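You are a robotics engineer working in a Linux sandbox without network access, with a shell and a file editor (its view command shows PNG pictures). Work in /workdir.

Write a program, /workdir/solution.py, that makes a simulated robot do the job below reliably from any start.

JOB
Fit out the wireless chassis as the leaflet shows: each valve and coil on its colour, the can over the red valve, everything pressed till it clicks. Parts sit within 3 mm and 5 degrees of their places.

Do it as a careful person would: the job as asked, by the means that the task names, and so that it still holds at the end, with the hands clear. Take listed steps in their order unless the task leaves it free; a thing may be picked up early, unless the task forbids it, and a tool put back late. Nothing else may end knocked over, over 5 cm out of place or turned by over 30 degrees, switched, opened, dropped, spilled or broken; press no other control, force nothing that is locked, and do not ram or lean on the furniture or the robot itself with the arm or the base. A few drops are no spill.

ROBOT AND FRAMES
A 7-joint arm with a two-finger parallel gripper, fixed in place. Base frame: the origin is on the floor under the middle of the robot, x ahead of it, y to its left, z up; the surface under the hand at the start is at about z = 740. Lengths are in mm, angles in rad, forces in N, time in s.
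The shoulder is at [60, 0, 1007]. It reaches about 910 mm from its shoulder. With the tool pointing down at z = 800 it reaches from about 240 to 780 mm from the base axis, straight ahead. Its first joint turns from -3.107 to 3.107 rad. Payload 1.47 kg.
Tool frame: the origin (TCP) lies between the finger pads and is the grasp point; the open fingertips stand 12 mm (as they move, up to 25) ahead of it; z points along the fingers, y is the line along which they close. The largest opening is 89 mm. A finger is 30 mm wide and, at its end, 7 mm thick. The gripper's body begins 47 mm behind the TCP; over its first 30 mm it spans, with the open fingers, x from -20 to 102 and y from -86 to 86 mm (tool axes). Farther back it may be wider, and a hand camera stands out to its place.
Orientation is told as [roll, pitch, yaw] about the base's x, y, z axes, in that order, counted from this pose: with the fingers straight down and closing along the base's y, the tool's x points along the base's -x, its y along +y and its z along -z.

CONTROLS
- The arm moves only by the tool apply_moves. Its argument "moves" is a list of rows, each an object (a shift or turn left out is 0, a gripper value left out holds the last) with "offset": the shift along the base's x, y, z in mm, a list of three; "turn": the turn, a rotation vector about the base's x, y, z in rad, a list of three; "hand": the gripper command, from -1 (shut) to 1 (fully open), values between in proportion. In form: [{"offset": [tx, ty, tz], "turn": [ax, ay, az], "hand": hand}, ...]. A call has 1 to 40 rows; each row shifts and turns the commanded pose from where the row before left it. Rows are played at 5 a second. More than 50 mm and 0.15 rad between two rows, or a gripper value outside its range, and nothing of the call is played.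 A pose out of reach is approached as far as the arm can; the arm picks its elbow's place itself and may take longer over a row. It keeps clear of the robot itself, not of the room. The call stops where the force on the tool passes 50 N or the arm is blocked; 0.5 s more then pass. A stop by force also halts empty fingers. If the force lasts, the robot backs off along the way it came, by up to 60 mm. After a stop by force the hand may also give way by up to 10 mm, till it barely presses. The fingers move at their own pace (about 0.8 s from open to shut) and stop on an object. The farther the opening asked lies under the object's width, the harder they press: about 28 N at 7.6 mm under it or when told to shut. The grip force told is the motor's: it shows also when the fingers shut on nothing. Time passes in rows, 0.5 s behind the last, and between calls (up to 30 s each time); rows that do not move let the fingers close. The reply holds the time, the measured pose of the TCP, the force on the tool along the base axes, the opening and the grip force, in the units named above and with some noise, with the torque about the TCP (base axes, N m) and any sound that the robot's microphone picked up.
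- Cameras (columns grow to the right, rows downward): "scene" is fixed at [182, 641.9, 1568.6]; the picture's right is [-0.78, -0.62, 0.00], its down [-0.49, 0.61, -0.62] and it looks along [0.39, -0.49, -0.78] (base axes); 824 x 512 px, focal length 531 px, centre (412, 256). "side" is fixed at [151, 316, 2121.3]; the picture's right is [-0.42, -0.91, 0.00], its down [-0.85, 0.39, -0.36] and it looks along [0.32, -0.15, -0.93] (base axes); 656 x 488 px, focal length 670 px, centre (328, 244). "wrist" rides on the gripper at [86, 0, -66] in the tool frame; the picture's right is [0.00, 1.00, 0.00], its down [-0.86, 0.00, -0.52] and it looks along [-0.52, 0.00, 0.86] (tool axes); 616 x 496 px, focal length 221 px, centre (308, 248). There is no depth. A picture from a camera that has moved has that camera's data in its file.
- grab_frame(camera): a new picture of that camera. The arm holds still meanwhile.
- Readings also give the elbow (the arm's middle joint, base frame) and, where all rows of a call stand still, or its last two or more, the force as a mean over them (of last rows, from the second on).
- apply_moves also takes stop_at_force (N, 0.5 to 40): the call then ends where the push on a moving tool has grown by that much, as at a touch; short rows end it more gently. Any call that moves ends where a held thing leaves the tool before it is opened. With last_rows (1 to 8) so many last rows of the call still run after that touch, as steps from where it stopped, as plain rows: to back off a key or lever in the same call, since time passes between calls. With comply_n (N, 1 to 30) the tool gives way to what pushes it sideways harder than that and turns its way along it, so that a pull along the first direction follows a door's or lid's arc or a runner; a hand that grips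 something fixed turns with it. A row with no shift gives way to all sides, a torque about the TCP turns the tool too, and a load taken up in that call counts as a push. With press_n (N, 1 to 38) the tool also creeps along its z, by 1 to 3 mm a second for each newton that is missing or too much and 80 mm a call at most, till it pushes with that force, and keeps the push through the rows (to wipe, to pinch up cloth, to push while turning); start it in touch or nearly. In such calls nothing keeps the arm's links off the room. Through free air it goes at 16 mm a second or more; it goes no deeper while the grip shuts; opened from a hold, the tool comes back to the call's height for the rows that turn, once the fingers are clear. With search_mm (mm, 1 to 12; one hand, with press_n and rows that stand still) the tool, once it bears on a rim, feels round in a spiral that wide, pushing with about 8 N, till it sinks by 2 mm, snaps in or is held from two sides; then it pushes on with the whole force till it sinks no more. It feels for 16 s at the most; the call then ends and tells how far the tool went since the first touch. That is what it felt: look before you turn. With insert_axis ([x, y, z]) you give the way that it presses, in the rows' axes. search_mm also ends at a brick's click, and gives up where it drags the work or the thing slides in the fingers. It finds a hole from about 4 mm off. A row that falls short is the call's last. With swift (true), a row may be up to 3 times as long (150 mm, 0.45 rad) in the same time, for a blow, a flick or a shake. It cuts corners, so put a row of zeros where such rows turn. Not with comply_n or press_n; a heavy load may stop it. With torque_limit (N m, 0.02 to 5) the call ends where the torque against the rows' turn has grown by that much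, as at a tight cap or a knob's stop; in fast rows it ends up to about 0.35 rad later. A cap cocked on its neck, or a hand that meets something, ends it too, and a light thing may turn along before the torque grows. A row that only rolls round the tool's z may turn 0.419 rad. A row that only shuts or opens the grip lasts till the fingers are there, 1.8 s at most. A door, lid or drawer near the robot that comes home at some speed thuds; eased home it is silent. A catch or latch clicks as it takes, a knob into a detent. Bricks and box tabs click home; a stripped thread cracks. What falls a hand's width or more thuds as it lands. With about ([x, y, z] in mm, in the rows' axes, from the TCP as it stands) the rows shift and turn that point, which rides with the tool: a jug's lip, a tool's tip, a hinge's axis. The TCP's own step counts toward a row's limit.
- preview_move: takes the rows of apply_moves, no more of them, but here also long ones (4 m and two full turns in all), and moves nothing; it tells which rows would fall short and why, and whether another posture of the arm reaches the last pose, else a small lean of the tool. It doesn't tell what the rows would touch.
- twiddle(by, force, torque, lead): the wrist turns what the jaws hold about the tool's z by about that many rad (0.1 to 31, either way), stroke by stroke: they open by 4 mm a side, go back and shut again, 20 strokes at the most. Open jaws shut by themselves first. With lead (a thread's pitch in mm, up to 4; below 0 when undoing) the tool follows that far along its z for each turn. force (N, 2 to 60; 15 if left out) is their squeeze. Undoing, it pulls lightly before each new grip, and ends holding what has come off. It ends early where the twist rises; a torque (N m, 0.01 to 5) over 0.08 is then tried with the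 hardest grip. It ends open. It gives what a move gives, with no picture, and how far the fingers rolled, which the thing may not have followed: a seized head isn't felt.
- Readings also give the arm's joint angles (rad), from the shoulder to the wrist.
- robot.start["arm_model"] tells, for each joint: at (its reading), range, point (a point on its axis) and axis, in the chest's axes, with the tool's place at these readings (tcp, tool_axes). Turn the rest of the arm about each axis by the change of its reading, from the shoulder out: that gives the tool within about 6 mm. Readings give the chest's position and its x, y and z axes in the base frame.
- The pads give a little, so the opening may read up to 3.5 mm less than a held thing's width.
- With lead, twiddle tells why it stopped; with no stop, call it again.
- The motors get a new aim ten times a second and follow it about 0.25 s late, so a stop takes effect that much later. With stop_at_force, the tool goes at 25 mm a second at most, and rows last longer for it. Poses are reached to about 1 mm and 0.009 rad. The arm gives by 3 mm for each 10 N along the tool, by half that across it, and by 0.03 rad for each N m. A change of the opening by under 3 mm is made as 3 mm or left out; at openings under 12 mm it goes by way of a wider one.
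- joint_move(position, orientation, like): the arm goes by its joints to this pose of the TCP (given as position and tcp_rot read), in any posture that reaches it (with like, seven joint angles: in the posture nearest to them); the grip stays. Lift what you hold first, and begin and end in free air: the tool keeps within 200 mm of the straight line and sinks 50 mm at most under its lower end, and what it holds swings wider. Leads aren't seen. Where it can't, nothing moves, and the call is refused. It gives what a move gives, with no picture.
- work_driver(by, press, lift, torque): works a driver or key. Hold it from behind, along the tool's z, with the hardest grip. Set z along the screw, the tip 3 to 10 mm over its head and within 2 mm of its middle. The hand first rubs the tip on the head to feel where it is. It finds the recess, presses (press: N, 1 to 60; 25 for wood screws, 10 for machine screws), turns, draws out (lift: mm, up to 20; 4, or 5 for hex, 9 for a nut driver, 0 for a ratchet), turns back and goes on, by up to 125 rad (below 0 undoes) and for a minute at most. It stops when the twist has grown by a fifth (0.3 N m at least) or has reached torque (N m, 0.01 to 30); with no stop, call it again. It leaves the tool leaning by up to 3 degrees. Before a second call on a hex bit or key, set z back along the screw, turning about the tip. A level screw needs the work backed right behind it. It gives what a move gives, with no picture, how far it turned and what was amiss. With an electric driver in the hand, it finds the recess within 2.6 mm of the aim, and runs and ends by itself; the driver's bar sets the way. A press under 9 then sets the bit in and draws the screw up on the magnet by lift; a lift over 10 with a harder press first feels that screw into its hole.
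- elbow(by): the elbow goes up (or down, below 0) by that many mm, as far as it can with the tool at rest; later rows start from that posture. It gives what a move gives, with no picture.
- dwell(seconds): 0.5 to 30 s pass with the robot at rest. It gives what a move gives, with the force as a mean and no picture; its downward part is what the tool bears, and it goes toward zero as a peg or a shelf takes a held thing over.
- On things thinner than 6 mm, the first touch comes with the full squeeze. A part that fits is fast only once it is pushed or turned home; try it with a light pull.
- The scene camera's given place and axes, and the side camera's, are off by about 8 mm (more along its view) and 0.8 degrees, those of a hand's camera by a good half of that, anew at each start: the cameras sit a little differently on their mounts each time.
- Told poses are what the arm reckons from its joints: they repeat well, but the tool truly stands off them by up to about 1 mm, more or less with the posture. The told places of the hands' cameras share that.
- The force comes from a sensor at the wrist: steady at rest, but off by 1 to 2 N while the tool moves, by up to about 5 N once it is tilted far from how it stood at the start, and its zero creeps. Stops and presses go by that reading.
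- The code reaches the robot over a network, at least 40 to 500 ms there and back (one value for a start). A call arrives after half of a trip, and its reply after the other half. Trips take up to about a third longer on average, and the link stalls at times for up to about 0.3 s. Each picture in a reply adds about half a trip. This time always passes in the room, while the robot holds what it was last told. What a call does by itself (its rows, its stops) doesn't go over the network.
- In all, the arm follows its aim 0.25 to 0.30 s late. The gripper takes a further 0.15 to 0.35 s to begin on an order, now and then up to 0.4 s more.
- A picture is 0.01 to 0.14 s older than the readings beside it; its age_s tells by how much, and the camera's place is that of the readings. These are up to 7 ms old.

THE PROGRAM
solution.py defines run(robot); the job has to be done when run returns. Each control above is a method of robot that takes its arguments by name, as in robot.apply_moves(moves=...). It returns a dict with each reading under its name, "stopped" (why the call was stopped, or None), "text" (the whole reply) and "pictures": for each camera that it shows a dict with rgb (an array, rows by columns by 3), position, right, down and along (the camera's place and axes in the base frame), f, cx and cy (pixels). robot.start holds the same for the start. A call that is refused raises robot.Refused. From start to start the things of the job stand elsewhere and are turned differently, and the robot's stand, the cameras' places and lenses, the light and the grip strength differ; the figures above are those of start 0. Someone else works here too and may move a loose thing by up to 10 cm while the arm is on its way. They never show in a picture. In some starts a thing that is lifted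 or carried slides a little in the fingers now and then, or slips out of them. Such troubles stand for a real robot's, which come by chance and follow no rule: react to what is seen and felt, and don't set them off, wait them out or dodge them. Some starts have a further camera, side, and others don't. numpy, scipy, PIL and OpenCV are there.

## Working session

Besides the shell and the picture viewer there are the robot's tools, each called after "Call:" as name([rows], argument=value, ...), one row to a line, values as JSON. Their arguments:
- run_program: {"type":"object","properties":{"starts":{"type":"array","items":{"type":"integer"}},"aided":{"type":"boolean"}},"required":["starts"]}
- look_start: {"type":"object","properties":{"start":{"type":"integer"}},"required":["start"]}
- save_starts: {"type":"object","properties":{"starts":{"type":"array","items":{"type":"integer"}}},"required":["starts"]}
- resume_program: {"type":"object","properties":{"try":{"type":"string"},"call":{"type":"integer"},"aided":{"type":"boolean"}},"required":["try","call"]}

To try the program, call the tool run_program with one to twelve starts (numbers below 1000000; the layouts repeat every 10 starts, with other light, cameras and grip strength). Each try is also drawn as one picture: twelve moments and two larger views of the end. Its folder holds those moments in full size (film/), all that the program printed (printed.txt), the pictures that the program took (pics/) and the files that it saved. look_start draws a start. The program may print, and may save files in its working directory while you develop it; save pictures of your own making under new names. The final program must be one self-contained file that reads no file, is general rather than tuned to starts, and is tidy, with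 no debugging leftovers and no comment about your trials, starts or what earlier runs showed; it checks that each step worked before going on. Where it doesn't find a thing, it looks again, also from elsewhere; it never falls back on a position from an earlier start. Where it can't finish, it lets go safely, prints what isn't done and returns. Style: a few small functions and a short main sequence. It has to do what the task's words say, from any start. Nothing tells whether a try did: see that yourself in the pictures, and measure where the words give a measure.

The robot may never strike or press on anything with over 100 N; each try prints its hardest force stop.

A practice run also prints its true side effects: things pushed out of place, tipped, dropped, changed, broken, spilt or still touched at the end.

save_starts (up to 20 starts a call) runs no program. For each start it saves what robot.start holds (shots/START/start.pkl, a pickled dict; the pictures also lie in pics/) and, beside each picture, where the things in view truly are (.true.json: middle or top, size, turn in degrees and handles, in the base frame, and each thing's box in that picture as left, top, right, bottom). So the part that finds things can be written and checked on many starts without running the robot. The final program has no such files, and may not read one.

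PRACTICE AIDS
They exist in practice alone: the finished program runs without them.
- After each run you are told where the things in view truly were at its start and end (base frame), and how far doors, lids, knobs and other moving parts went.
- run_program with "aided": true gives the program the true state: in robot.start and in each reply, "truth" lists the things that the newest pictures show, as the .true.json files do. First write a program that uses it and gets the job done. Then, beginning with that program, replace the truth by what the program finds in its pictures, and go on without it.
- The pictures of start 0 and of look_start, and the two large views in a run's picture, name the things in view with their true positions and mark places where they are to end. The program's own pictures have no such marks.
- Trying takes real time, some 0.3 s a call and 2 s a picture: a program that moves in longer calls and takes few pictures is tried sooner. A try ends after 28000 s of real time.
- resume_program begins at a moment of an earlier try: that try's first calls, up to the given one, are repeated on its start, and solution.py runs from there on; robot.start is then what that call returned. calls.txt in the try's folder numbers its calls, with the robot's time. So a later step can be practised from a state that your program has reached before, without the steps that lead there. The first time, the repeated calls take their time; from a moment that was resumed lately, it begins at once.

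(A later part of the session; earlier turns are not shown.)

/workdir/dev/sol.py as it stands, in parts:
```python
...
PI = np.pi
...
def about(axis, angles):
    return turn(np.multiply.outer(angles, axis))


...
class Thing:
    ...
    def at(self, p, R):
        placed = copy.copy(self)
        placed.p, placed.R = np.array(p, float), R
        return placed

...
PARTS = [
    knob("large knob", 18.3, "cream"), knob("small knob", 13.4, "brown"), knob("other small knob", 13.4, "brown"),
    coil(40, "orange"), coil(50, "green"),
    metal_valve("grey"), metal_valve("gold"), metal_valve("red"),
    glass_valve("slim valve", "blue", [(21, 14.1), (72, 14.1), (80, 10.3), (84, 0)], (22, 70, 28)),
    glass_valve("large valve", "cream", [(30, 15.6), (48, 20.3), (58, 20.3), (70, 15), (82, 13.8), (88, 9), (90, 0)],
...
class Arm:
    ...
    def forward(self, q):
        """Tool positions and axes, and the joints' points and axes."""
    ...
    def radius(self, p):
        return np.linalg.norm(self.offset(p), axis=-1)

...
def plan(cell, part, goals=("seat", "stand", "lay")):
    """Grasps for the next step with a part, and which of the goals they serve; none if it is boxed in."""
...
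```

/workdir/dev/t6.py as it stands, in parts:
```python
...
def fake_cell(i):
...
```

```bash
cd /workdir; cat src/j_act.py; python3 dev/lg.py 012
```

```text
# ---------------------------------------------------------------- handling

def first_reached(cell, options):
    reached = cell.travel([option["q"] for option in options[:10]])
    if reached is None:
        raise Setback("the arm found no way there")
    return options[reached]


def centred(held):
    """A held part as the flat pads align it."""
    axis = held.R[:, 2]
    aligned = Y * np.sign(axis[1]) if abs(axis[1]) > 0.7 else unit(axis * [1, 0, 1])
    return held.at(held.p * [1, 0, 1], turn(np.cross(axis, aligned)) @ held.R)


def seen_in_hand(view, part):
    """The held part fitted to a picture: slid down a little at most, unless another hold suits far better."""
    R = view.hand.R
    moves = grid(np.arange(-16, 17, 4.0), [0], np.arange(-8, 37, 4.0), np.arange(-1.5, 1.6, 0.15))
    p, axes = part.p + moves[:, :3] @ R.T, about(R[:, 1], moves[:, 3]) @ part.R
    k = evidence([view], part.skin, p, axes).argmax()
    near = rated([view], fit([view], part, (0.5, 0.3, 4, 0, 0.003, 0), (10, 6, 3, 2), R))
    others = [rated([view], fit([view], guess, (3, 0.7, 3, 0, 0.05, 0), (10, 6, 3, 2), R))
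              for guess in (part, part.at(p[k], axes[k]))]
    better = [other for other in others
              if convincing(other) and other.total > 1.15 * near.total and other.agreed > 1.3 * near.agreed]
    return max(better, key=lambda other: other.total, default=near)


def take_hold(cell, part, width):
    """Notes where the part sits in the shut fingers, and by how much a single picture misjudges that."""
    cell.held = centred(in_tool(cell.parts.pop(part.name), cell.p, cell.R, width))
    part, view = in_base(cell.held, cell.p, cell.R), cell.photo().expect(cell.things())
    report(cell, "  held", part); dump(cell, "held", [view], part)  #dbg
    cell.misjudged = ((seen_in_hand(view, part).p - part.p) @ cell.R).clip(-3, 3)
    note("     misjudged", cell.misjudged.round(1))  #dbg


def measure_held(cell):
    """Looks how the part has slid in the fingers; returns the picture."""
    view, p = cell.photo().expect(cell.things()), cell.p + cell.R @ cell.misjudged
    part = seen_in_hand(view, in_base(cell.held, p, cell.R))
    before = cell.held  #dbg
    cell.held = in_tool(part, p, cell.R, cell.held.width)
    report(cell, "in hand", part.at(part.p - cell.R @ cell.misjudged, part.R)); dump(cell, "hand", [view], part)  #dbg
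    note("     slid", (cell.held.p - before.p).round(1), np.degrees(np.cross(before.R[:, 2], cell.held.R[:, 2])[1]).round(1), cell.opening)  #dbg
    return view


def carry(cell, options):
    """Takes the held part to one of the options for it, planning anew if it has slid far on the way.

    Returns the option, the place of the part's middle there, and a picture.
    """
    for _ in range(3):
        planned, option = cell.held, first_reached(cell, options(cell, cell.held, cell.q))
        view = measure_held(cell)
        if np.linalg.norm(cell.held.p - planned.p) < 7 and cell.held.R[:, 2] @ planned.R[:, 2] > 0.995:
            return option, in_base(planned, option["p"], option["R"]).p, view
    raise Setback(f"the {cell.held.name} keeps sliding in the fingers")


def pick_up(cell, part, options):
    """Takes a part by the first of these grasps that the arm gets to, and lifts it."""
    cell.set_opening(options[0]["width"] + options[0]["spare"])
    grasp = first_reached(cell, [option for option in options if option["spare"] == options[0]["spare"]])
    p, R, width = grasp["p"], grasp["R"], grasp["width"]
    check_surroundings(cell, cell.photo())
    cell.slide(p - 10 * R[:, 2], R, step=4.0, stop_at_force=5)
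    if not cell.stopped:
        cell.slide(p, R, step=1.5, stop_at_force=5)
    note("   at grasp", (R.T @ (cell.p - p)).round(1), cell.force, "slant %.0f" % np.degrees(np.arctan2(*(in_tool(part, p, R, 0).R[[0, 2], 2] * [1, -1]))), "spare", grasp["spare"])  #dbg
    if np.linalg.norm(cell.p - p) > 4:
        cell.slide(p - BACK_OFF * R[:, 2], R)
        raise Setback(f"the fingers met something on their way to the {part.name}")
    cell.set_opening(0)
    note("   closed", cell.opening, cell.force, cell.reply["finger_force"])  #dbg
    if abs(cell.opening - width + 1) > 4:
        let_go(cell, width + grasp["spare"])
        raise Setback(f"the fingers did not close on the {part.name} as they should")
    take_hold(cell, part, width)
    cell.slide(cell.p + 15 * Z, step=5.0)


def let_go(cell, opening):
    if cell.held is not None:
        cell.parts[cell.held.name], cell.held = in_base(cell.held, cell.p, cell.R), None
    cell.set_opening(opening)
    cell.slide(cell.p - BACK_OFF * cell.R[:, 2], step=10.0)


def same_heading(cell, R, middle, upright=True):
    """The tool pose near the axes R that has the held part at this place."""
    p, axes = carrying(cell.held, middle, np.arange(360) * PI / 180, upright)
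    k = np.einsum("ijk,jk->i", axes, R).argmax()
    return p[k], axes[k]


def lower(cell, p, R, above):
    """Goes down to a touch that is expected at this pose or a little above it; returns how far above."""
    cell.slide(p + above * Z, R, step=5.0, stop_at_force=5)
    for attempt in range(4):
        before = cell.p[2]
        cell.slide(p - 12 * Z, R, step=1.0, stop_at_force=3)
        note("   touched", (cell.p - p).round(1), cell.force)  #dbg
        if cell.p[2] < p[2] + 3 or (attempt and before - cell.p[2] < 1.5):
            break
    return cell.p[2] - p[2]


def put_down(cell, upright):
    """Sets the held part on a clear spot of the bench, standing or lying."""
    spot, middle, view = carry(cell, lambda cell, held, q: resting_places(cell, held, upright, cell.p, q))
    check_surroundings(cell, view)
    lower(cell, *same_heading(cell, spot["R"], middle, upright), 10)
    let_go(cell, cell.held.width + 30)


def sight_chassis(cell, view):
    """Corrects the chassis by a picture that also shows the held part, so that their errors cancel."""
    chassis = fit([view.expect(cell.in_sight("chassis"))], cell.fixtures["chassis"], (3, 3, 0, 0, 0, 0.01), (6, 3, 2))
    note("   chassis", (chassis.p - cell.fixtures["chassis"].p).round(1), chassis.agreed, "%.2f" % (chassis.agreed / max(chassis.sought, 1)))  #dbg
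    if chassis.agreed < 0.15 * chassis.sought:
        cell.surveyed = False
        raise Setback("the chassis is not where it was")
    place_chassis(cell, chassis)


def ease_off(cell):
    """Gives way to a sideways load, so that nothing springs when the fingers open."""
    for _ in range(3):
        if np.linalg.norm(cell.force[:2]) > 3:
            cell.play([{"offset": (0.17 * cell.force * [1, 1, 0]).tolist()}, {}])
            note("   eased", cell.force)  #dbg


def insert(cell):
    """Works the held part onto its fitting and lets go of it there."""
    name, width = cell.held.name, cell.held.width
    for _ in range(4):
        option, _, view = carry(cell, seat_options)
        if absent(cell.held):
            raise Setback(f"the {name} does not sit in the fingers as it should")
        sight_chassis(cell, view)
        hover, (middle, depth) = cell.p[2], seat_pose(cell, name)
        p, R = same_heading(cell, option["R"], middle)
        cell.slide([*p[:2], hover], R)
        cell.heard = ""
        on_rim = lower(cell, p, R, depth + 6) > depth - 3
        cell.play([{}] * 6, press_n=22, **({"search_mm": 5} if on_rim else {}))
        note("   pressed", (cell.p - p).round(1), cell.force, cell.reply.get("mean force"), "gap", option["gap"].round(), "rim" * int(on_rim))  #dbg
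        ease_off(cell)
        measure_held(cell)
        off = in_base(cell.held, cell.p, cell.R).p - middle
        note("   off", off.round(1), cell.heard)  #dbg
        if "snap" in cell.heard or (off[2] < max(depth / 2, 4.8) and np.linalg.norm(off[:2]) < 12):
            spares = [spare for spare in (30, 24, 17) if hand_room(cell, name, width, spare, p[None], R[None])[0] > 2]
            return let_go(cell, width + max(spares, default=10))
        cell.slide([*cell.p[:2], hover], step=10.0)
    raise Setback(f"the {name} does not go onto its fitting")


def press_home(cell, part):
    """Presses on top of a part with the fingertips, harder and harder, till it clicks."""
    opening = 28 if part.name == "can" else 0
    R = about(Z, np.arctan2(-cell.R[0, 1], cell.R[1, 1])) @ TOOL_DOWN
    p = part.p + (part.length / 2 + finger_tip(opening)) * Z
    cell.slide(p + 25 * Z, R)
    cell.set_opening(opening)
    if -4 < lower(cell, p, R, 11) < 7:
        for force in (24, 38):
            if "snap" not in cell.heard:
                cell.play([{}] * 5, press_n=force)
                note("   top", force, (cell.p - p).round(1), cell.force, cell.reply.get("mean force"), cell.heard)  #dbg
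        if "snap" not in cell.heard:
            cell.slide(cell.p - 5 * Z, step=0.4, stop_at_force=9)
            note("   top hard", (cell.p - p).round(1), cell.force, cell.heard)  #dbg
    cell.slide(p + 50 * Z, step=10.0)
    if "snap" not in cell.heard:
        raise Setback(f"the {part.name} did not click")


def confirm_seated(cell, name):
    """Presses a part home unless it has clicked already, and looks whether it has stayed on its seat."""
    part = cell.parts[name] = cell.parts[name].at(seat_pose(cell, name)[0], np.eye(3))
    if "snap" not in cell.heard:
        press_home(cell, part)
    if rated([cell.photo().expect(cell.things(name))], part).total < 0:
        inspect(cell, name)
        if name not in cell.parts or np.linalg.norm(cell.parts[name].p - part.p) > 7:
            raise Setback(f"the {name} has not stayed on its seat")
    note("  SEATED", name, cell.heard, "q %.1f" % (part.total / max(part.pixels, 1)), part.pixels)  #dbg
    report(cell, "model", part)  #dbg
    cell.parts[name] = part
    cell.seated.add(name)


def advance(cell, name):
    """Takes a part one step nearer to its seat; if it is boxed in, moves its nearest neighbour away."""
    part = locate(cell, name)
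    options, goal = plan(cell, part)
    note(name, goal)  #dbg
    others = [other for other in cell.loose() if other.name != name and np.linalg.norm(other.p - part.p) < 130]
    if others and not options:
        part = locate(cell, min(others, key=lambda other: np.linalg.norm(other.p - part.p)).name)
        options, goal = plan(cell, part, ("stand", "lay"))
        note("  first", part.name, goal)  #dbg
    if not options:
        raise Setback(f"there is no way to take hold of the {name}")
    pick_up(cell, part, options)
    if goal == "seat":
        insert(cell)
        confirm_seated(cell, name)
    else:
        put_down(cell, goal == "stand")


def tried(step, cell, *arguments):
    """Runs a step and tells whether it went without a setback."""
    try:
        step(cell, *arguments)
    except Setback as setback:
        note("SETBACK", setback)  #dbg
        print(f"Setback: {setback}.")
        return False
    return True


def set_down_here(cell):
    cell.slide([*cell.p[:2], TABLE_Z], step=2.0, stop_at_force=4)
    let_go(cell, cell.held.width + 20)


def free_hand(cell):
    """Sets down a part that is still held after a setback: on a clear spot if it can, else right below."""
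    for step, *arguments in ((put_down, True), (put_down, False), (put_down, False), (set_down_here,)):
        if cell.held is not None:
            tried(step, cell, *arguments)


def fit_part(cell, name):
    """Works on a part till it is seated; repeated setbacks call for a fresh survey."""
    setbacks = 0
    for _ in range(14):
        if not (cell.surveyed or tried(survey, cell)) or not tried(advance, cell, name):
            free_hand(cell)
            setbacks += 1
            cell.surveyed &= setbacks % 4 != 0
        if name in cell.seated or setbacks > 9:
            break


def withdraw(cell):
    cell.slide(cell.p + 100 * Z)


def run(robot):
    cell = Cell(robot)
    for part in PARTS:
        if cell.held is None and (part.name != "can" or "red valve" in cell.seated):
            fit_part(cell, part.name)
    tried(withdraw, cell)
    undone = [part.name for part in PARTS if part.name not in cell.seated]
    note("END", undone)  #dbg
    print("Not done: " + ", ".join(undone) + "." if undone else "All parts are pressed home.")
== 012_start30
 347 SETBACK the can has moved
1089 slid [-2.8 -1. -0.1] 0.0 43.2
1192 END []
== 012_start31
 227 SETBACK the small knob has moved
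 393 slip at [612. 400. 794.] 0.0
 393 SETBACK the orange coil slipped out of the fingers
1073 slid [-0.2 -0.3 -6.3] -0.0 39.7
1196 slid [0.3 0.2 2.7] 0.0 39.7
1249 large valve q 1.2 2330 T14.3 P[0.3 0.4 7.7]r e e off7.1 T6. P[1. 1. 4.9]r off6.6 T6.4 P[-1. -0.1 4.6]r off6. T9. P[-2.5 0.7 3.2]r e e e off4.5 top 24!
1271 route 3 [ 0.737 0.222 0.019 2.424 -1.309 0.325 -1.229]
1274 refused [ 0.71 0.012 0.084 2.478 -0.935 0.408 -1.59 ] {'position': [439.7409384172548, 294.076928023316, 870.4354859457087], 'orientation': [2.6836154
1274 route 2 [ 0.71 0.012 0.084 2.478 -0.935 0.408 -1.59 ]
1274 refused [ 0.71 0.012 0.084 2.478 -0.935 0.408 -1.59 ] {'position': [439.7409384172548, 294.076928023316, 870.4354859457087], 'orientation': [2.6836154
1274 route 2 [ 0.71 0.012 0.084 2.478 -0.935 0.408 -1.59 ]
1275 refused [ 0.71 0.012 0.084 2.478 -0.935 0.408 -1.59 ] {'position': [409.7409384172545, 294.07692802331655, 870.4354859457083], 'orientation': [2.68361
1275 route 2 [ 0.71 0.012 0.084 2.478 -0.935 0.408 -1.59 ]
1275 refused [ 0.71 0.012 0.084 2.478 -0.935 0.408 -1.59 ] {'position': [469.7409384172547, 264.07692802331644, 870.435485945708], 'orientation': [2.683615
1275 route 2 [ 0.71 0.012 0.084 2.478 -0.935 0.408 -1.59 ]
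1275 refused [ 0.71 0.012 0.084 2.478 -0.935 0.408 -1.59 ] {'position': [469.7409384172555, 294.0769280233168, 870.4354859457085], 'orientation': [2.683615
1275 route 2 [ 0.71 0.012 0.084 2.478 -0.935 0.408 -1.59 ]
1275 refused [ 0.71 0.012 0.084 2.478 -0.935 0.408 -1.59 ] {'position': [354.07692803869554, 379.7409384083762, 870.4354859457089], 'orientation': [2.68361
1275 route 2 [ 0.71 0.012 0.084 2.478 -0.935 0.408 -1.59 ]
1276 refused [ 0.71 0.012 0.084 2.478 -0.935 0.408 -1.59 ] {'position': [469.7409384172555, 324.07692802331644, 870.4354859457085], 'orientation': [2.68361
1276 route 2 [ 0.71 0.012 0.084 2.478 -0.935 0.408 -1.59 ]
1276 refused [ 0.71 0.012 0.084 2.478 -0.935 0.408 -1.59 ] {'position': [439.7409384172555, 264.0769280233169, 870.4354859457083], 'orientation': [2.683615
1276 route 2 [ 0.71 0.012 0.084 2.478 -0.935 0.408 -1.59 ]
1276 refused [ 0.71 0.012 0.084 2.478 -0.935 0.408 -1.59 ] {'position': [469.74093841725505, 234.076928023317, 870.4354859457087], 'orientation': [2.683615
1276 route 2 [ 0.71 0.012 0.084 2.478 -0.935 0.408 -1.59 ]
1277 refused [ 0.71 0.012 0.084 2.478 -0.935 0.408 -1.59 ] {'position': [354.0769280386957, 349.74093840837554, 870.4354859457073], 'orientation': [2.68361
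1280 route 2 [ 0.724 -0.087 0.093 2.475 -0.759 0.483 -1.761]
1280 refused [ 0.724 -0.087 0.093 2.475 -0.759 0.483 -1.761] {'position': [439.7409384172548, 294.076928023316, 870.4354859457087], 'orientation': [2.68361
1281 route 2 [ 0.724 -0.087 0.093 2.475 -0.759 0.483 -1.761]
1281 refused [ 0.724 -0.087 0.093 2.475 -0.759 0.483 -1.761] {'position': [439.7409384172548, 294.076928023316, 870.4354859457087], 'orientation': [2.68361
1281 route 2 [ 0.724 -0.087 0.093 2.475 -0.759 0.483 -1.761]
1281 refused [ 0.724 -0.087 0.093 2.475 -0.759 0.483 -1.761] {'position': [409.7409384172545, 294.07692802331655, 870.4354859457083], 'orientation': [2.683
1281 route 2 [ 0.724 -0.087 0.093 2.475 -0.759 0.483 -1.761]
1282 refused [ 0.724 -0.087 0.093 2.475 -0.759 0.483 -1.761] {'position': [469.7409384172547, 264.07692802331644, 870.435485945708], 'orientation': [2.6836
1282 route 2 [ 0.724 -0.087 0.093 2.475 -0.759 0.483 -1.761]
1282 refused [ 0.724 -0.087 0.093 2.475 -0.759 0.483 -1.761] {'position': [469.7409384172555, 294.0769280233168, 870.4354859457085], 'orientation': [2.6836
1282 route 2 [ 0.724 -0.087 0.093 2.475 -0.759 0.483 -1.761]
1282 refused [ 0.724 -0.087 0.093 2.475 -0.759 0.483 -1.761] {'position': [354.07692803869554, 379.7409384083762, 870.4354859457089], 'orientation': [2.683
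1282 route 2 [ 0.724 -0.087 0.093 2.475 -0.759 0.483 -1.761]
1283 refused [ 0.724 -0.087 0.093 2.475 -0.759 0.483 -1.761] {'position': [469.7409384172555, 324.07692802331644, 870.4354859457085], 'orientation': [2.683
== 012_start32
 250 SETBACK the fingers did not close on the small knob as they should
1122 slid [-0.4 0.1 4.8] -0.0 28.1
1410 END []
== 012_start33
 312 SETBACK the fingers did not close on the other small knob as they should
 386 route 4 [ 0.878 1.045 0.044 0.956 -0.325 1.368 -0.82 ]
 539 slip at [553. 303. 790.] 0.0
 539 SETBACK the green coil slipped out of the fingers
 617 slip at [482. 206. 862.] 0.0
 617 SETBACK the green coil slipped out of the fingers
 772 green coil q 1.5 1888 T14.9 P[-3.5 -1.6 1.7]r e e e off2.1 top 24 top 38 top hard!
 896 slid [-0.8 -0. 3. ] 0.2 29.9
1294 slid [-2.6 -0.3 2. ] -0.1 42.8
1394 END []
== 012_start34
 404 SETBACK the orange coil has moved
1288 END []
== 012_start35
 183 SETBACK the large knob has moved
 196 SETBACK there is no way to take hold of the large knob
1314 END ['large knob']
== 012_start36
 403 slip at [489. 334. 794.] 0.0
 403 SETBACK the orange coil slipped out of the fingers
 650 first gold valve stand
 669 slid [-0.8 0.3 2.7] 0.1 30.3
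1255 END []
== 012_start37
1233 END []
== 012_start38
 711 slid [-0.4 -0.2 6.8] 0.1 30.5
 934 slid [-0. -0. -2.7] 0.0 28.0
1152 END []
== 012_start39
 358 SETBACK the fingers did not close on the other small knob as they should
 880 slid [-0.5 0.3 3.7] 0.1 30.0
1490 END []
```

```bash
cd /workdir; awk '$1>=1150' runs/012_start31/log.txt | grep -v refused | grep -v ' route 2' | cut -c1-200 | head -90; grep refused runs/012_start31/log.txt | head -1 | cut -c1-700
```

```text
1150   in hand large valve [477.6   3.4 837. ] tilt 1 az 20 q 3.4 px 10294 edges 0.21 | err [0.6 0.4 4. ] tilt 2
1150      slid [-0.3  0.1 -1.7] -0.0 38.9
1150    off [0.8 0.7 6.6] 
1152    low path 5 top 74.0
1155   in hand large valve [477.8   1.7 852.2] tilt 0 az 117 q 3.8 px 9731 edges 0.31 | err [0.8 0.7 3.2] tilt 4
1155      slid [0.5 0.2 0.8] 0.0 39.3
1155    chassis [0.2 0.  0. ] 457 0.65
1161    reply stopped in row 10: touch 
1161    touched [-0.7 -0.5  6.4] [ 0.2 -0.5  0.3]
1163    reply stopped in row 4: touch 
1163    touched [-0.7 -0.5  6.4] [ 0.4 -0.6  0.6]
1190    reply  {'the tool went since the first touch': [-0.7, 0.2, -1.3]}
1190    pressed [-1.  -0.1  4.6] [-0.4  1.3  8.8] [1.35, -0.03, 7.75] gap 13.0 rim
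1191   in hand large valve [475.9   2.3 836.4] tilt 1 az 75 q 3.4 px 10396 edges 0.37 | err [0.9 0.3 4.4] tilt 4
1191      slid [-0.3  0.1 -1.4] -0.0 39.3
1191    off [-1.1 -0.4  6. ] 
1193    low path 5 top 74.0
1196   in hand large valve [477.8   3.1 849.7] tilt 0 az 158 q 4.4 px 10613 edges 0.42 | err [0.8 0.1 1.7] tilt 6
1196      slid [0.3 0.2 2.7] 0.0 39.7
1196    chassis [-0.3 -0.1  0. ] 476 0.67
1201    reply stopped in row 8: touch 
1201    touched [ 0.3 -0.8  9.3] [ 0.1  0.2 -0.6]
1203    reply stopped in row 3: touch 
1203    touched [ 0.1 -0.9  9. ] [-0.8  0.1  0.3]
1230    reply  {'the tool went since the first touch': [-2.7, 1.4, -1.0]}
1230    pressed [-2.5  0.7  3.2] [ 9.8 -8.7  6.4] [1.36, 0.11, 7.27] gap 16.0 rim
1231    eased [ 7.6 -5.3  7. ]
1233    eased [ 4.8 -3.6  8.8]
1235    eased [ 2.5 -3.6  9.6]
1236   in hand large valve [475.2   3.  834.9] tilt 1 az 107 q 4.2 px 10958 edges 0.33 | err [0.2 0.  2.9] tilt 4
1236      slid [-0.   0.2 -1.9] -0.0 39.7
1236    off [-1.5  0.3  4.5] 
1245    reply stopped in row 12: touch 
1245    touched [ 0.  -0.4  2.1] [0.1 0.4 0.4]
1247    reply  {'heard': 'snap'}
1247    top 24 [ 1.7 -0.8  0.8] [-9.3  1.2 25.5] [-6.05, 0.53, 18.83] snap
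1249   SEATED large valve snap q 1.2 2330
1249   model large valve [476.7   2.7 830.4] tilt 0 az 0 q 1.2 px 2330 edges 0.33 | err [-0.3 -1.3 -0.6] tilt 0
1253    reply  {'out of reach, approached as far as the arm can': 'row 1'}
1253    elbow [ 0.48  0.04  0.33  2.28 -0.44  0.73 -1.71] [ 0.48  0.04  0.33  2.29 -0.43  0.73 -1.71] [ 0.2 -1.2  0.1]
1256      flip can 0.20 586 490
1256   look24 can [410.2 317.4 761.8] tilt 91 az -176 q 4.8 px 10259 edges 0.72 | err [ 1.2 -0.6 -0.2] tilt 90
1257 can stand
1266    at grasp [ 0.2 -0.7  0. ] [-0.4  1.1 -1.1] slant 62 spare 18
1268    closed 43.7 [-0.5  1.1 -1.1] 28.0
1269     held can [410.2 316.9 761.8] tilt 91 az -176 q 4.8 px 10259 edges 0.72 | err [ 1.2 -0.1 -0.2] tilt 90
1269      misjudged [-0.5 -0.5 -1.3]
1271    route 3 [ 0.737  0.222  0.019  2.424 -1.309  0.325 -1.229]
1284 SETBACK the arm found no way there
1285    low path 19 top 119.0
1291   in hand can [419.9 330.3 793.4] tilt 0 az -85 q 2.1 px 8167 edges 0.59 | err [-1.1  0.3 -2.6] tilt 1
1291      slid [-1.3 -0.   1.5] 0.0 43.7
1297    reply stopped in row 16: touch 
1297    touched [-0.4  0.5 -2.5] [0.  0.2 1. ]
1304      flip can 1.26 687 255
1304   look24 can [420.8 329.4 777. ] tilt 0 az 0 q 3.1 px 8175 edges 0.67 | err [ 0.8 -0.6 -0. ] tilt 0
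1305 can seat
1311    at grasp [-0.   0.1 -0.3] [ 0.   0.2 -0.2] slant 0 spare 18
1313    closed 43.3 [ 0.   0.4 -0.2] 27.3
1314     held can [420.9 329.5 777. ] tilt 0 az -135 q 3.1 px 8175 edges 0.67 | err [ 0.9 -0.5 -0. ] tilt 0
1314      misjudged [0.6 0.1 0.8]
1316    low path 27 top 138.0
1324   in hand can [621.4  40.  915.1] tilt 0 az -6 q 3.6 px 13673 edges 0.51 | err [ 0.4 -1.   2.1] tilt 0
1324      slid [-1.1  0.4  0.3] -0.0 42.8
1324    chassis [-0.4  0.4  0. ] 451 0.75
1332    reply stopped in row 7: touch 
1332    touched [ 0.2 -0.4 11. ] [ 0.3  0.  -0.4]
1336    reply stopped in row 10: touch 
1336    touched [-0.2  0.   5. ] [-0.1  0.   0.3]
1338    reply stopped in row 4: touch 
1338    touched [-0.2  0.   5. ] [0.1 0.2 0.3]
1342    reply  {'heard': 'snap'}
1342    pressed [-0.3 -0.4  3.7] [-11.8  -1.5  22.4] [-9.69, -1.25, 17.7] gap 4.0 
1344    eased [-7.2 -1.  20.6]
1345    eased [-4.8 -0.5 20. ]
1347    eased [-4.7 -0.5 19.9]
1348   in hand can [619.2  42.2 826. ] tilt 1 az -151 q 3.5 px 13413 edges 0.43 | err [-0.8 -1.8  3. ] tilt 0
1348      slid [-0.7 -0.1 -0.6] 0.2 42.8
1348    off [-1.  -1.1  4.2] snap
1352   SEATED can snap q 3.3 5837
1352   model can [620.1  43.3 821.8] tilt 0 az 0 q 3.3 px 5837 edges 0.43 | err [ 0.1 -0.7 -2.2] tilt 0
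1354 END []
1274    refused [ 0.71   0.012  0.084  2.478 -0.935  0.408 -1.59 ] {'position': [439.7409384172548, 294.076928023316, 870.4354859457087], 'orientation': [2.6836154409792812e-08, 1.0825510800608789, -2.6179938477654296], 'like': [0.8062192717869847, 0.3662766034577284, 5.5015498284977625e-05, 2.77559147221949, 0.2830252095915137, -1.0828020413295378, -4.882954516756297e-07]} it found no way there; nothing moved
```

```bash
cd /workdir; awk '$1>=480 && $1<=780' runs/012_start33/log.txt | cut -c1-190 | grep -v 'flip\|shade' | head -110
```

```text
 483   look24 green coil [726.7 -43.  756.5] tilt 90 az 161 q 5.5 px 4912 edges 0.78 | err [-0.3  1.   1.5] tilt 90
 485 green coil lay
 493    at grasp [-1.1 -0.4  0.9] [ 0.4 -0.3  0.2] slant -80 spare 18
 494    closed 29.9 [ 0.5 -0.4  0.2] 27.9
 495     held green coil [726.7 -42.7 756.5] tilt 90 az 161 q 5.5 px 4912 edges 0.78 | err [-0.3  0.3  1.5] tilt 90
 495      misjudged [-0.3 -0.5 -1.1]
 499    low path 29 top 74.0
 507   in hand green coil [539.5 311.  773.3] tilt 90 az 120 q 1.7 px 5896 edges 0.71 | err [-0.5  1.   1.3] tilt 90
 507      slid [-0.5  0.3  0.4] 0.1 29.9
 512    reply stopped in row 13: touch 
 512    touched [ 0.6 -0.3  1. ] [ 0.4 -0.2  0.2]
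 520   look24 green coil [538.5 309.1 755.9] tilt 91 az 121 q 5.1 px 4940 edges 0.76 | err [-0.5  1.1  0.9] tilt 90
 521 green coil stand
 528    at grasp [ 0.4 -0.1  0.2] [0.  0.1 0.1] slant -35 spare 18
 530    closed 29.6 [ 0.3  0.  -0.1] 27.7
 531     held green coil [538.6 309.2 755.9] tilt 91 az 120 q 5.1 px 4940 edges 0.76 | err [-0.4  1.2  0.9] tilt 90
 531      misjudged [-0.5 -0.  -1.1]
 533    low path 21 top 14.0
 539    reply stopped in row 22: the held thing left the tool 
 539    slip at [553. 303. 790.] 0.0
 539 SETBACK the green coil slipped out of the fingers
 541    reply  {'out of reach, approached as far as the arm can': 'row 1'}
 541    elbow [0.03 0.96 0.53 1.28 0.06 1.34 0.94] [0.08 0.94 0.44 1.28 0.13 1.35 0.9 ] [ 0.  -0.1  0. ]
 560   survey green coil [511.6 327.1 757.6] tilt 90 az 154 q 4.7 px 4665 edges 0.78 | err [-0.4  1.1  2.6] tilt 90
 567   look24 green coil [510.9 327.5 755.7] tilt 91 az 154 q 5.1 px 4768 edges 0.79 | err [-1.1  1.5  0.7] tilt 90
 568 green coil stand
 575    at grasp [-0.5  0.3 -0.6] [ 0.2 -0.1 -0.1] slant -35 spare 18
 577    closed 29.2 [-0.1 -0.2 -0.2] 27.4
 577     held green coil [510.8 327.4 755.7] tilt 91 az 154 q 5.1 px 4768 edges 0.79 | err [-0.2  0.4  0.7] tilt 90
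 578      misjudged [-0.6 -0.3 -2.4]
 580    low path 25 top 14.0
 589   in hand green coil [479.2 310.7 783.2] tilt 0 az 34 q 1.1 px 2215 edges 0.50 | err [-0.8  0.7 -0.8] tilt 1
 589      slid [-0.9 -0.1  1.4] -0.0 29.2
 594    reply stopped in row 13: touch 
 594    touched [-0.2 -0.2 -0.3] [-0.1  0.1  0.4]
 598    reply  {'out of reach, approached as far as the arm can': 'row 1'}
 598    elbow [ 0.25  1.05  0.43  0.94 -0.05  1.74  0.59] [0.37 1.02 0.18 0.93 0.13 1.74 0.5 ] [0.7 0.9 0.2]
 602   look24 green coil [479.5 310.1 765.1] tilt 0 az 0 q 4.5 px 3694 edges 0.72 | err [-0.5  1.1  0.1] tilt 0
 603 green coil seat
 610    at grasp [ 0.3  0.2 -0.2] [ 0.2 -0.3  0.3] slant 0 spare 18
 612    closed 29.6 [ 0.5 -0.2  0.1] 27.3
 613     held green coil [479.5 310.2 765.1] tilt 0 az -120 q 4.5 px 3694 edges 0.72 | err [-1.5  0.2  0.1] tilt 0
 613      misjudged [ 0.  -0.7 -2.6]
 615    low path 31 top 122.0
 617    reply stopped in row 9: the held thing left the tool 
 617    slip at [482. 206. 862.] 0.0
 617 SETBACK the green coil slipped out of the fingers
 638   survey green coil [438.8 276.5 756.7] tilt 91 az 146 q 4.6 px 2030 edges 0.78 | err [-0.2  1.5  1.7] tilt 90
 644   look24 green coil [438.2 276.6 755.5] tilt 91 az 146 q 5.1 px 4827 edges 0.83 | err [-0.8  1.6  0.5] tilt 90
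 645 green coil stand
 655    at grasp [ 0.2  0.5 -0.5] [ 0.5 -0.2  0.1] slant 54 spare 18
 657    closed 29.6 [ 0.3 -0.1  0.2] 28.0
 658     held green coil [438.4 276.9 755.5] tilt 91 az 146 q 5.1 px 4827 edges 0.83 | err [-1.6  0.9  0.5] tilt 90
 658      misjudged [ 0.   0.4 -2.3]
 661    low path 21 top 14.0
 672   in hand green coil [449.1 371.6 782.8] tilt 0 az 177 q 5.1 px 3593 edges 0.81 | err [-0.9  1.6  0.8] tilt 1
 672      slid [-0.8 -1.9  0.9] 0.1 29.6
 677    reply stopped in row 12: touch 
 677    touched [-0.   0.6  0.8] [ 0.2  0.5 -0.1]
 682    reply  {'out of reach, approached as far as the arm can': 'row 1'}
 682    elbow [ 0.74  0.51  0.32  2.69  0.57 -1.05 -0.14] [ 0.74  0.51  0.32  2.69  0.57 -1.05 -0.14] [0.  0.  0.1]
 686   look24 green coil [450.8 370.1 765.1] tilt 0 az 0 q 4.7 px 3640 edges 0.73 | err [-0.2  1.1  0.1] tilt 0
 687 green coil seat
 695    at grasp [-0.2 -0.  -0.9] [ 0.6  0.1 -0.1] slant 0 spare 18
 697    closed 29.2 [0.2 0.  0.1] 28.1
 697     held green coil [450.9 370.3 765.1] tilt 0 az -120 q 4.7 px 3640 edges 0.73 | err [-1.1  0.3  0.1] tilt 0
 698      misjudged [-0.1 -0.6 -2.3]
 700    low path 35 top 122.0
 711   in hand green coil [ 494.3 -112.6  842.6] tilt 0 az 175 q 0.8 px 6713 edges 0.65 | err [-0.7  0.4  0.6] tilt 0
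 711      slid [ 0.1  0.6 -0.4] -0.1 29.2
 711    chassis [0.4 2.9 0. ] 441 0.54
 717    reply stopped in row 9: touch 
 717    touched [ 0.1 -0.7 15.9] [ 0.6 -0.8 -0.3]
 719    reply stopped in row 4: touch 
 719    touched [-0.3 -1.  14.9] [ 0.9 -2.7 -1.4]
 748    reply  {'the tool went since the first touch': [-3.5, -0.5, 0.1]}
 748    pressed [-3.5 -1.6  1.7] [ 6.3 -1.4  5.9] [0.75, -0.61, 7.46] gap 7.0 rim
 750    eased [ 4.5 -0.6  7.3]
 751    eased [ 4.4 -0.9  6.9]
 753    eased [ 2.5 -0.6  8.2]
 754   in hand green coil [ 492.3 -110.6  813.1] tilt 1 az -102 q 0.0 px 6738 edges 0.62 | err [-0.7  0.4  1.1] tilt 1
 754      slid [ 0.1  0.1 -0.5] -0.1 29.2
 754    off [-3.4 -1.7  2.1] 
 763    reply stopped in row 11: touch 
 763    touched [ 0.7 -0.3  1.4] [ 0.1 -0.1  0.3]
 765    top 24 [ 4.2 -0.1  0.9] [-5.2  1.9 24.4] [-4.04, 1.43, 18.85] 
 767    top 38 [ 4.2 -0.3  0.8] [-11.8   3.5  38.7] [-10.9, 3.15, 36.47] 
 770    reply stopped in row 9: the force on the tool passed its limit at 50 N (the readings are from after the stop) {'heard': 'snap'}
 770    top hard [ 3.2 -0.4  0.4] [-1.9  0.1  3.3] snap
 772   SEATED green coil snap q 1.5 1888
 772   model green coil [ 495.8 -108.9  811. ] tilt 0 az 0 q 1.5 px 1888 edges 0.62 | err [1.8 2.1 0. ] tilt 0
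 774    reply  {'out of reach, approached as far as the arm can': 'row 1'}
 774    elbow [ 0.2  -0.   -0.45  2.22  0.    0.92  1.17] [ 0.2  -0.   -0.45  2.22  0.    0.92  1.17] [0.  0.  0.1]
 780   look24 grey valve [ 476.2 -404.   765.3] tilt 90 az 115 q 6.0 px 5790 edges 0.78 | err [-0.8  2.   0.3] tilt 90
```

```bash
cd /workdir/dev; cat t6.py k4.py k7.py; cat rv.py | head -60; awk '$1>=150 && $1<=215' ../runs/012_start35/log.txt | cut -c1-200 | grep -v 'flip\|shade' | head -30; grep fixtures ../runs/012_start35/log.txt | head -1
```

```text
from t3 import *
class Fake:
    class Refused(Exception): pass
def fake_cell(i):
    s=pickle.load(open(f'/workdir/shots/{i}/start.pkl','rb')); r=Fake(); r.start=s; cell=Cell(r)
    L,cam,V=load(i); _,_,cam.error=pickle.load(open(f'data/cal{i}.pkl','rb')); cell.camera=cam; T=truths(L)
    fx,G=pickle.load(open(f'data/fit{i}.pkl','rb')); FX={t.name:t for t in (CHASSIS,RACK,LEAFLET,SPEAKER)}
    cell.fixtures['chassis']=CHASSIS.at(*fx['chassis'])
    for n in ('rack','leaflet','loudspeaker'):
        t=T[n][0]; cell.fixtures[n]=FX[n].at(t['centre'][:2]+[740],about(Z,np.radians(t['yaw'])))
    for p in PARTS: cell.parts[p.name]=p.at(*G[p.name])
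    return cell
if __name__=='__main__':
  for i in map(int,sys.argv[1:]):
    cell=fake_cell(i); o=f'{i}:'
    for p in PARTS:
        t=time.time(); part=cell.parts[p.name]
        if 'knob' in p.name: part=part.at(np.r_[part.p[:2],750],np.eye(3))
        opts,goal=plan(cell,part)
        if opts:
            b=opts[0]; h=in_tool(part,b['p'],b['R'],0); sl=np.degrees(np.arctan2(h.R[0,2],-h.R[2,2]))
            o+=f' {p.name[:8]} {goal} {sl:.0f} w{b["width"]:.0f} s{b["score"]:.1f} sp{b["spare"]} {time.time()-t:.0f}s |'
        else: o+=f' {p.name} FAIL {part.p.round()}|'
        cell.parts[p.name]=p.at(seat_pose(cell,p.name)[0],np.eye(3))
    print(o,flush=True)
from t6 import *
import os
rng=np.random.default_rng(int(sys.argv[1])); names=sys.argv[3:]
def sl(part,b): return int(np.degrees(np.arctan2(*(in_tool(part,b['p'],b['R'],0).R[[0,2],2]*[1,-1]))).round())
for n in range(int(sys.argv[2])):
    i=10+rng.integers(10); cell=fake_cell(i); cell.opening=89
    k=rng.choice([k for k,P in enumerate(PARTS) if not names or any(x in P.name for x in names)]); P=PARTS[k]
    for o in PARTS[:k]: cell.parts[o.name]=o.at(seat_pose(cell,o.name)[0],np.eye(3)); cell.seated.add(o.name)
    while True:
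        mode=rng.choice(['lie','lie','up','down'] if 'valve' not in P.name else ['lie'])
        R={'lie':about(Z,rng.random()*7)@about(Y,PI/2),'up':np.eye(3),'down':about(X,PI)}[mode]
        part=P.at([rng.uniform(240,850),rng.uniform(-600,560),740+(P.radius if mode=='lie' else P.length/2)],R)
        b=part_balls(part); 
        if gaps(b[None,:,:3],b[:,3]*0.8,cell.things(P.name))[0]>0 and cell.arm.radius(part.p)<790: break
    o=f'{i} {P.name} {mode} {part.p[:2].round()} r{cell.arm.radius(part.p):.0f} gap {min(gaps(b[None,:,:3],b[:,3]*0.8,cell.things(P.name))[0],99):.0f}:'
    for step in range(5):
        cell.parts[P.name]=part
        if os.environ.get('ONLY') and not o.startswith(os.environ['ONLY']): break
        opts,goal=plan(cell,part); o+=f' {goal}'
        if os.environ.get('ONLY'):
            oo=pick_options(cell,part,side_grasps(cell,part,STAND_SLANTS,True)); print(part.p.round(1),part.R[:,2].round(2),len(oo),[(sl(part,b),len(drop_options(cell,in_tool(part,b['p'],b['R'],b['width']),True,part.p,b['q']))) for b in oo[:5]],sorted((round(float(np.linalg.norm(t.p-part.p))),t.name) for t in cell.things())[1:3])
        if goal in (None,'seat'): break
        b=opts[0]; o+=f'{sl(part,b)}'; held=in_tool(part,b['p'],b['R'],b['width'])
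        d=resting_places(cell,held,goal=='stand',part.p*[1,1,0]+740*Z,b['q'])[0]; part=in_base(held,d['p'],d['R'])
    print(o,flush=True)
from t6 import *
cell=fake_cell(14); cell.opening=89; cell.parts={}; del cell.fixtures['rack']; ch=cell.fixtures['chassis']
def sl(part,b): return int(np.degrees(np.arctan2(*(in_tool(part,b['p'],b['R'],0).R[[0,2],2]*[1,-1]))).round())
for k in map(int,sys.argv[1:]):
  P=PARTS[k]; print(P.name)
  for r in (340,420,500,580,660):
    o=f' r{r}'
    for az in (0,45,90,135,180):
        B=about(Z,0.65); part=P.at(B@X*r+[60,0,740+P.radius],B@about(Z,np.radians(az))@about(Y,PI/2))
        opts,goal=plan(cell,part,('stand',)); o+=f' | {az}: '+(f'{sl(part,opts[0])} s{opts[0]["score"]:.1f}' if opts else '   -   ')
    print(o,flush=True)
import sys,glob,json,pickle,time; sys.path.insert(0,'/workdir/dev')
from util import *
from base0 import pose_of
from sol import *
from PIL import Image
ALL={t.name:t for t in (*PARTS,CHASSIS,RACK,LEAFLET_ROOM,SPEAKER)}
def states(run):
    f=open(f'/workdir/runs/{run}/states.pkl','rb'); out=[]
    while True:
        try: out.append(pickle.load(f))
        except EOFError: return out
def pic(run,k):
    f=sorted(glob.glob(f'/workdir/runs/{run}/pics/*_wrist.png'),key=lambda s:int(s.split('/')[-1].split('_')[0]))[k]
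    j=json.load(open(f[:-4]+'.json')); j={a:(np.array(b) if isinstance(b,list) else b) for a,b in j.items()}; j['rgb']=np.array(Image.open(f).convert('RGB')); j['file']=f; return j
_c={}
def camera(run,st):
    if run not in _c:
        s=pickle.load(open('/workdir/shots/%d/start.pkl'%(int(run.split('start')[1])%20),'rb')); cam=Camera(s['pictures']['wrist'],*pose_of(s)); cam.likelihood=likelihoods(st['colour']); cam.bench=st['bench']
        if 'mount' in st: cam.p,cam.R=st['mount']
        _c[run]=cam
    _c[run].error=st['error']; return _c[run]
def scene(run,st):
    cam=camera(run,st); V=[View(pic(run,k),cam,o) for k,o in st['views']]
    n,p,R=st['part']; return V,[ALL[a].at(b,c) for a,b,c in st['things'] if a!=n],ALL[n].at(p,R)
def overlay(view,things,at=None,half=110,s=3,lines=True):
    view.expect(things); im=cv2.resize(view.rgb[...,::-1].clip(0,255).astype(np.uint8),None,fx=s,fy=s,interpolation=cv2.INTER_CUBIC)
    t=cv2.resize(view.paint.astype(np.uint8),None,fx=s,fy=s,interpolation=cv2.INTER_NEAREST)
    if lines: im[(t!=np.roll(t,1,0))|(t!=np.roll(t,1,1))]=(255,255,0)
    if at is not None:
        u,v=(view.project(at)[0].clip(half,view.size-half)*s).astype(int); im=im[v-half*s:v+half*s,u-half*s:u+half*s]
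    return im
 159   survey large valve [683.6 -80.3 761.3] tilt 83 az -83 q 5.4 px 7796 edges 0.80 | err [ 1.6 -0.3  2.3] tilt 82
 159   survey can [452.3 305.4 763.2] tilt 90 az -132 q 4.7 px 6280 edges 0.69 | err [ 0.3 -0.6  1.2] tilt 90
 159   survey green coil [656.7  96.2 757. ] tilt 90 az -18 q 4.8 px 4648 edges 0.79 | err [ 0.7 -0.8  2. ] tilt 90
 159   survey red valve [ 478.3 -293.4  757. ] tilt 88 az 87 q 4.6 px 4138 edges 0.81 | err [ 1.3 -0.4  2. ] tilt 90
 159   survey grey valve [ 577.6 -434.4  757.1] tilt 91 az -153 q 5.7 px 3820 edges 0.70 | err [ 1.6 -1.4  2.1] tilt 90
 159   survey slim valve [ 455.3 -190.3  754.2] tilt 90 az 79 q 5.2 px 2845 edges 0.77 | err [ 1.3 -0.3  0.2] tilt 90
 159   survey gold valve [ 750.4 -238.8  758.5] tilt 89 az -13 q 4.2 px 4404 edges 0.69 | err [ 1.4 -0.8  3.5] tilt 90
 159   survey orange coil [748.3 236.6 757.1] tilt 90 az -133 q 5.2 px 3460 edges 0.81 | err [ 1.3 -0.4  2.1] tilt 90
 159   survey large knob [835.3 353.  750. ] tilt 0 az 0 q 7.6 px 1887 edges 0.73 | err [ 2.3 -0.   0. ] tilt 0
 159   survey small knob [664.3  25.6 750. ] tilt 0 az 0 q 4.2 px 2014 edges 0.72 | err [ 2.3 -0.4  0. ] tilt 0
 159   survey other small knob [759.9 132.7 750. ] tilt 0 az 0 q 4.4 px 1894 edges 0.72 | err [ 1.9 -1.3  0. ] tilt 0
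 177   look24 large knob [834.1 352.1 750. ] tilt 0 az 0 q 7.8 px 2920 edges 0.80 | err [ 1.1 -0.9  0. ] tilt 0
 178 large knob stand
 183    near {'large knob': (-8.7, 1860)}
 183   look24 large knob [792.2 307.2 756.4] tilt 83 az -111 q -6.6 px 207 edges 0.00 | err [ -54.8 -134.8    6.4] tilt 0
 183   look130 large knob [846.5 442.6 750. ] tilt 0 az 0 q 7.9 px 2055 edges 0.81 | err [-0.5  0.6  0. ] tilt 0
 183 SETBACK the large knob has moved
 195   look24 large knob [847.5 442.1 750. ] tilt 0 az 0 q 7.9 px 3695 edges 0.74 | err [0.5 0.1 0. ] tilt 0
 196 large knob None
 196 SETBACK there is no way to take hold of the large knob
 204   look24 large knob [847.1 442.  750. ] tilt 0 az 0 q 7.8 px 3693 edges 0.78 | err [ 0.1 -0.   0. ] tilt 0
 205 large knob None
 205 SETBACK there is no way to take hold of the large knob
 213   look24 large knob [847.2 441.9 750. ] tilt 0 az 0 q 8.0 px 3679 edges 0.80 | err [ 0.2 -0.1 -0. ] tilt 0
 214 large knob None
 214 SETBACK there is no way to take hold of the large knob
 113 fixtures [ 210. -660. 1080.  660.] [('leaflet', 902, -41, -96), ('loudspeaker', 965, 491, -76), ('rack', 615, -299, 88), ('chassis', 429, 21, -80)]
```

```bash
cd /workdir/dev; export OMP_NUM_THREADS=1 OPENBLAS_NUM_THREADS=1; cat > k9.py <<'E'
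from t6 import *
cell=fake_cell(15); a=cell.arm
q=np.zeros((1,7)); p,R,pts,ax=a.forward(q); print(pts[0].round(),p.round(),ax[0].round(2)); print(a.low,a.high)
for i in range(10,20):
    c=fake_cell(i); print(i,[(n[:7],int(c.arm.radius(t.p))) for n,t in c.parts.items() if c.arm.radius(t.p)>720], [(t.name[:4],*t.p[:2].round()) for t in c.fixtures.values()][2:])
E
python3 k9.py | sed 's/np.float64//g'
```

```text
[[  60.    0. 1007.]
 [  60.    0. 1007.]
 [  60.    0. 1300.]
 [ 112.    0. 1300.]
 [  35.    0. 1642.]
 [  35.    0. 1642.]
 [ -41.   -0. 1739.]] [[ -41.   -0. 1889.]] [[ 0.  0.  1.]
 [-0.  1. -0.]
 [ 0. -0.  1.]
 [-0.  1. -0.]
 [ 0.  0.  1.]
 [-0.  1. -0.]
 [ 0.  0.  1.]]
[-2.90433 -1.87458 -2.90433  0.09764 -2.90433 -1.50806 -2.90433] [2.90433 1.90949 2.90433 3.00905 2.90433 2.2     2.90433]
10 [('orange ', 788)] [('leaf', (938.0), (11.0)), ('loud', (962.0), (550.0))]
11 [('small k', 743), ('large v', 741)] [('leaf', (926.0), (124.0)), ('loud', (962.0), (550.0))]
12 [('other s', 766), ('orange ', 851), ('slim va', 750)] [('leaf', (901.0), (-14.0)), ('loud', (962.0), (550.0))]
13 [('can', 812)] [('leaf', (913.0), (-110.0)), ('loud', (962.0), (450.0))]
14 [('orange ', 751)] [('leaf', (937.0), (-41.0)), ('loud', (962.0), (500.0))]
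15 [('large k', 850), ('orange ', 727), ('gold va', 728)] [('leaf', (928.0), (-36.0)), ('loud', (962.0), (500.0))]
16 [('small k', 743), ('can', 797)] [('leaf', (929.0), (55.0)), ('loud', (962.0), (550.0))]
17 [('orange ', 821), ('gold va', 764), ('large v', 736)] [('leaf', (926.0), (-50.0)), ('loud', (962.0), (450.0))]
18 [('other s', 769)] [('leaf', (927.0), (10.0)), ('loud', (962.0), (600.0))]
19 [('other s', 809), ('gold va', 722), ('red val', 741)] [('leaf', (873.0), (70.0)), ('loud', (962.0), (550.0))]
```

```bash
cd /workdir/dev; export OMP_NUM_THREADS=1 OPENBLAS_NUM_THREADS=1; cat > k9.py <<'E'
from t6 import *
cell=fake_cell(15); cell.opening=89; cell.parts={}; del cell.fixtures['rack'], cell.fixtures['loudspeaker']
for k,mode in ((0,'up'),(1,'up'),(1,'down'),(3,0),(3,45),(3,90),(3,180),(5,0),(5,90),(5,180),(10,0),(10,90),(10,180)):
    P=PARTS[k]; o=f'{P.name} {mode}:'; B=about(Z,0.55)
    for r in (850,865,875,885,895,905):
        R={'up':np.eye(3),'down':about(X,PI)}.get(mode); h=P.length/2
        if R is None: R=B@about(Z,np.radians(mode))@about(Y,PI/2); h=P.radius
        opts,goal=plan(cell,P.at(B@X*r+[60,0,740+h],R)); o+=f' {r}:{goal}'
        if not goal: break
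    print(o,flush=True)
E
time python3 k9.py; cd ..; grep -h "has moved\|did not close\|met something" runs/0{09,10,11,12}_*/log.txt | cut -c1-90 | awk '{$2="";print}' | sort -n | tr '\n' ';'
```

```text
large knob up: 850:stand 865:stand 875:stand 885:lay 895:None
small knob up: 850:stand 865:stand 875:stand 885:stand 895:None
small knob down: 850:lay 865:lay 875:lay 885:lay 895:None
orange coil 0: 850:lay 865:lay 875:lay 885:None
orange coil 45: 850:lay 865:None
orange coil 90: 850:lay 865:lay 875:lay 885:lay 895:None
orange coil 180: 850:stand 865:stand 875:stand 885:stand 895:None
grey valve 0: 850:lay 865:lay 875:lay 885:None
grey valve 90: 850:None
grey valve 180: 850:stand 865:stand 875:stand 885:None
can 0: 850:lay 865:lay 875:lay 885:None
can 90: 850:lay 865:lay 875:lay 885:None
can 180: 850:stand 865:stand 875:stand 885:None
127  the fingers did not close on the large knob as they should;139  the can has moved;183  the large knob has moved;227  the small knob has moved;250  the fingers did not close on the small knob as they should;255  the can has moved;272  the fingers did not close on the other small knob as they should;312  the fingers did not close on the other small knob as they should;347  the can has moved;348  the fingers did not close on the small knob as they should;358  the fingers did not close on the other small knob as they should;404  the orange coil has moved;496  the can has moved;714  the fingers did not close on the red valve as they should;921  the large valve has moved;931  the large valve has moved;939  the large valve has moved;948  the large valve has moved;956  the large valve has moved;965  the large valve has moved;967  the large valve has moved;973  the large valve has moved;977  the large valve has moved;978  the large valve has moved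;979  the large valve has moved;986  the large valve has moved;987  the large valve has moved;990  the large valve has moved;995  the large valve has moved;997  the large valve has moved;1001  the large valve has moved;1004  the large valve has moved;1007  the large valve has moved;1012  the large valve has moved;1016  the large valve has moved;1026  the large valve has moved;1036  the large valve has moved;1036  the large valve has moved;1067  the large valve has moved;
real	0m27.683s
user	0m26.450s
sys	0m1.168s
```

```bash
cd /workdir; ls runs | tr '\n' ' ' | cut -c1-1500; echo; grep "slipped out" runs/0*/log.txt | sed 's/runs.//; s/.log.txt//; s/SETBACK the//; s/slipped.*//' | tr '\n' ';'; echo; grep -c "at grasp" runs/012*/log.txt | tr '\n' ' '
```

```text
002_start1 003_start0 004_start7 006_start4 007_start0 008_start0 008_start3 008_start9 009_start0 009_start3 009_start6 009_start9 010_start0 010_start2 010_start3 010_start6 010_start7 010_start9 011_start20 011_start21 011_start22 011_start23 011_start24 011_start25 011_start26 011_start27 011_start28 011_start29 012_start30 012_start31 012_start32 012_start33 012_start34 012_start35 012_start36 012_start37 012_start38 012_start39 

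009_start3: 271  orange coil ;009_start6: 456  gold valve ;010_start3: 132  large knob ;010_start6: 449  green coil ;011_start21: 281  small knob ;011_start25: 713  grey valve ;012_start31: 393  orange coil ;012_start33: 539  green coil ;012_start33: 617  green coil ;012_start36: 403  orange coil ;
runs/012_start30/log.txt:21 runs/012_start31/log.txt:24 runs/012_start32/log.txt:24 runs/012_start33/log.txt:25 runs/012_start34/log.txt:23 runs/012_start35/log.txt:20 runs/012_start36/log.txt:22 runs/012_start37/log.txt:22 runs/012_start38/log.txt:23 runs/012_start39/log.txt:23 
```

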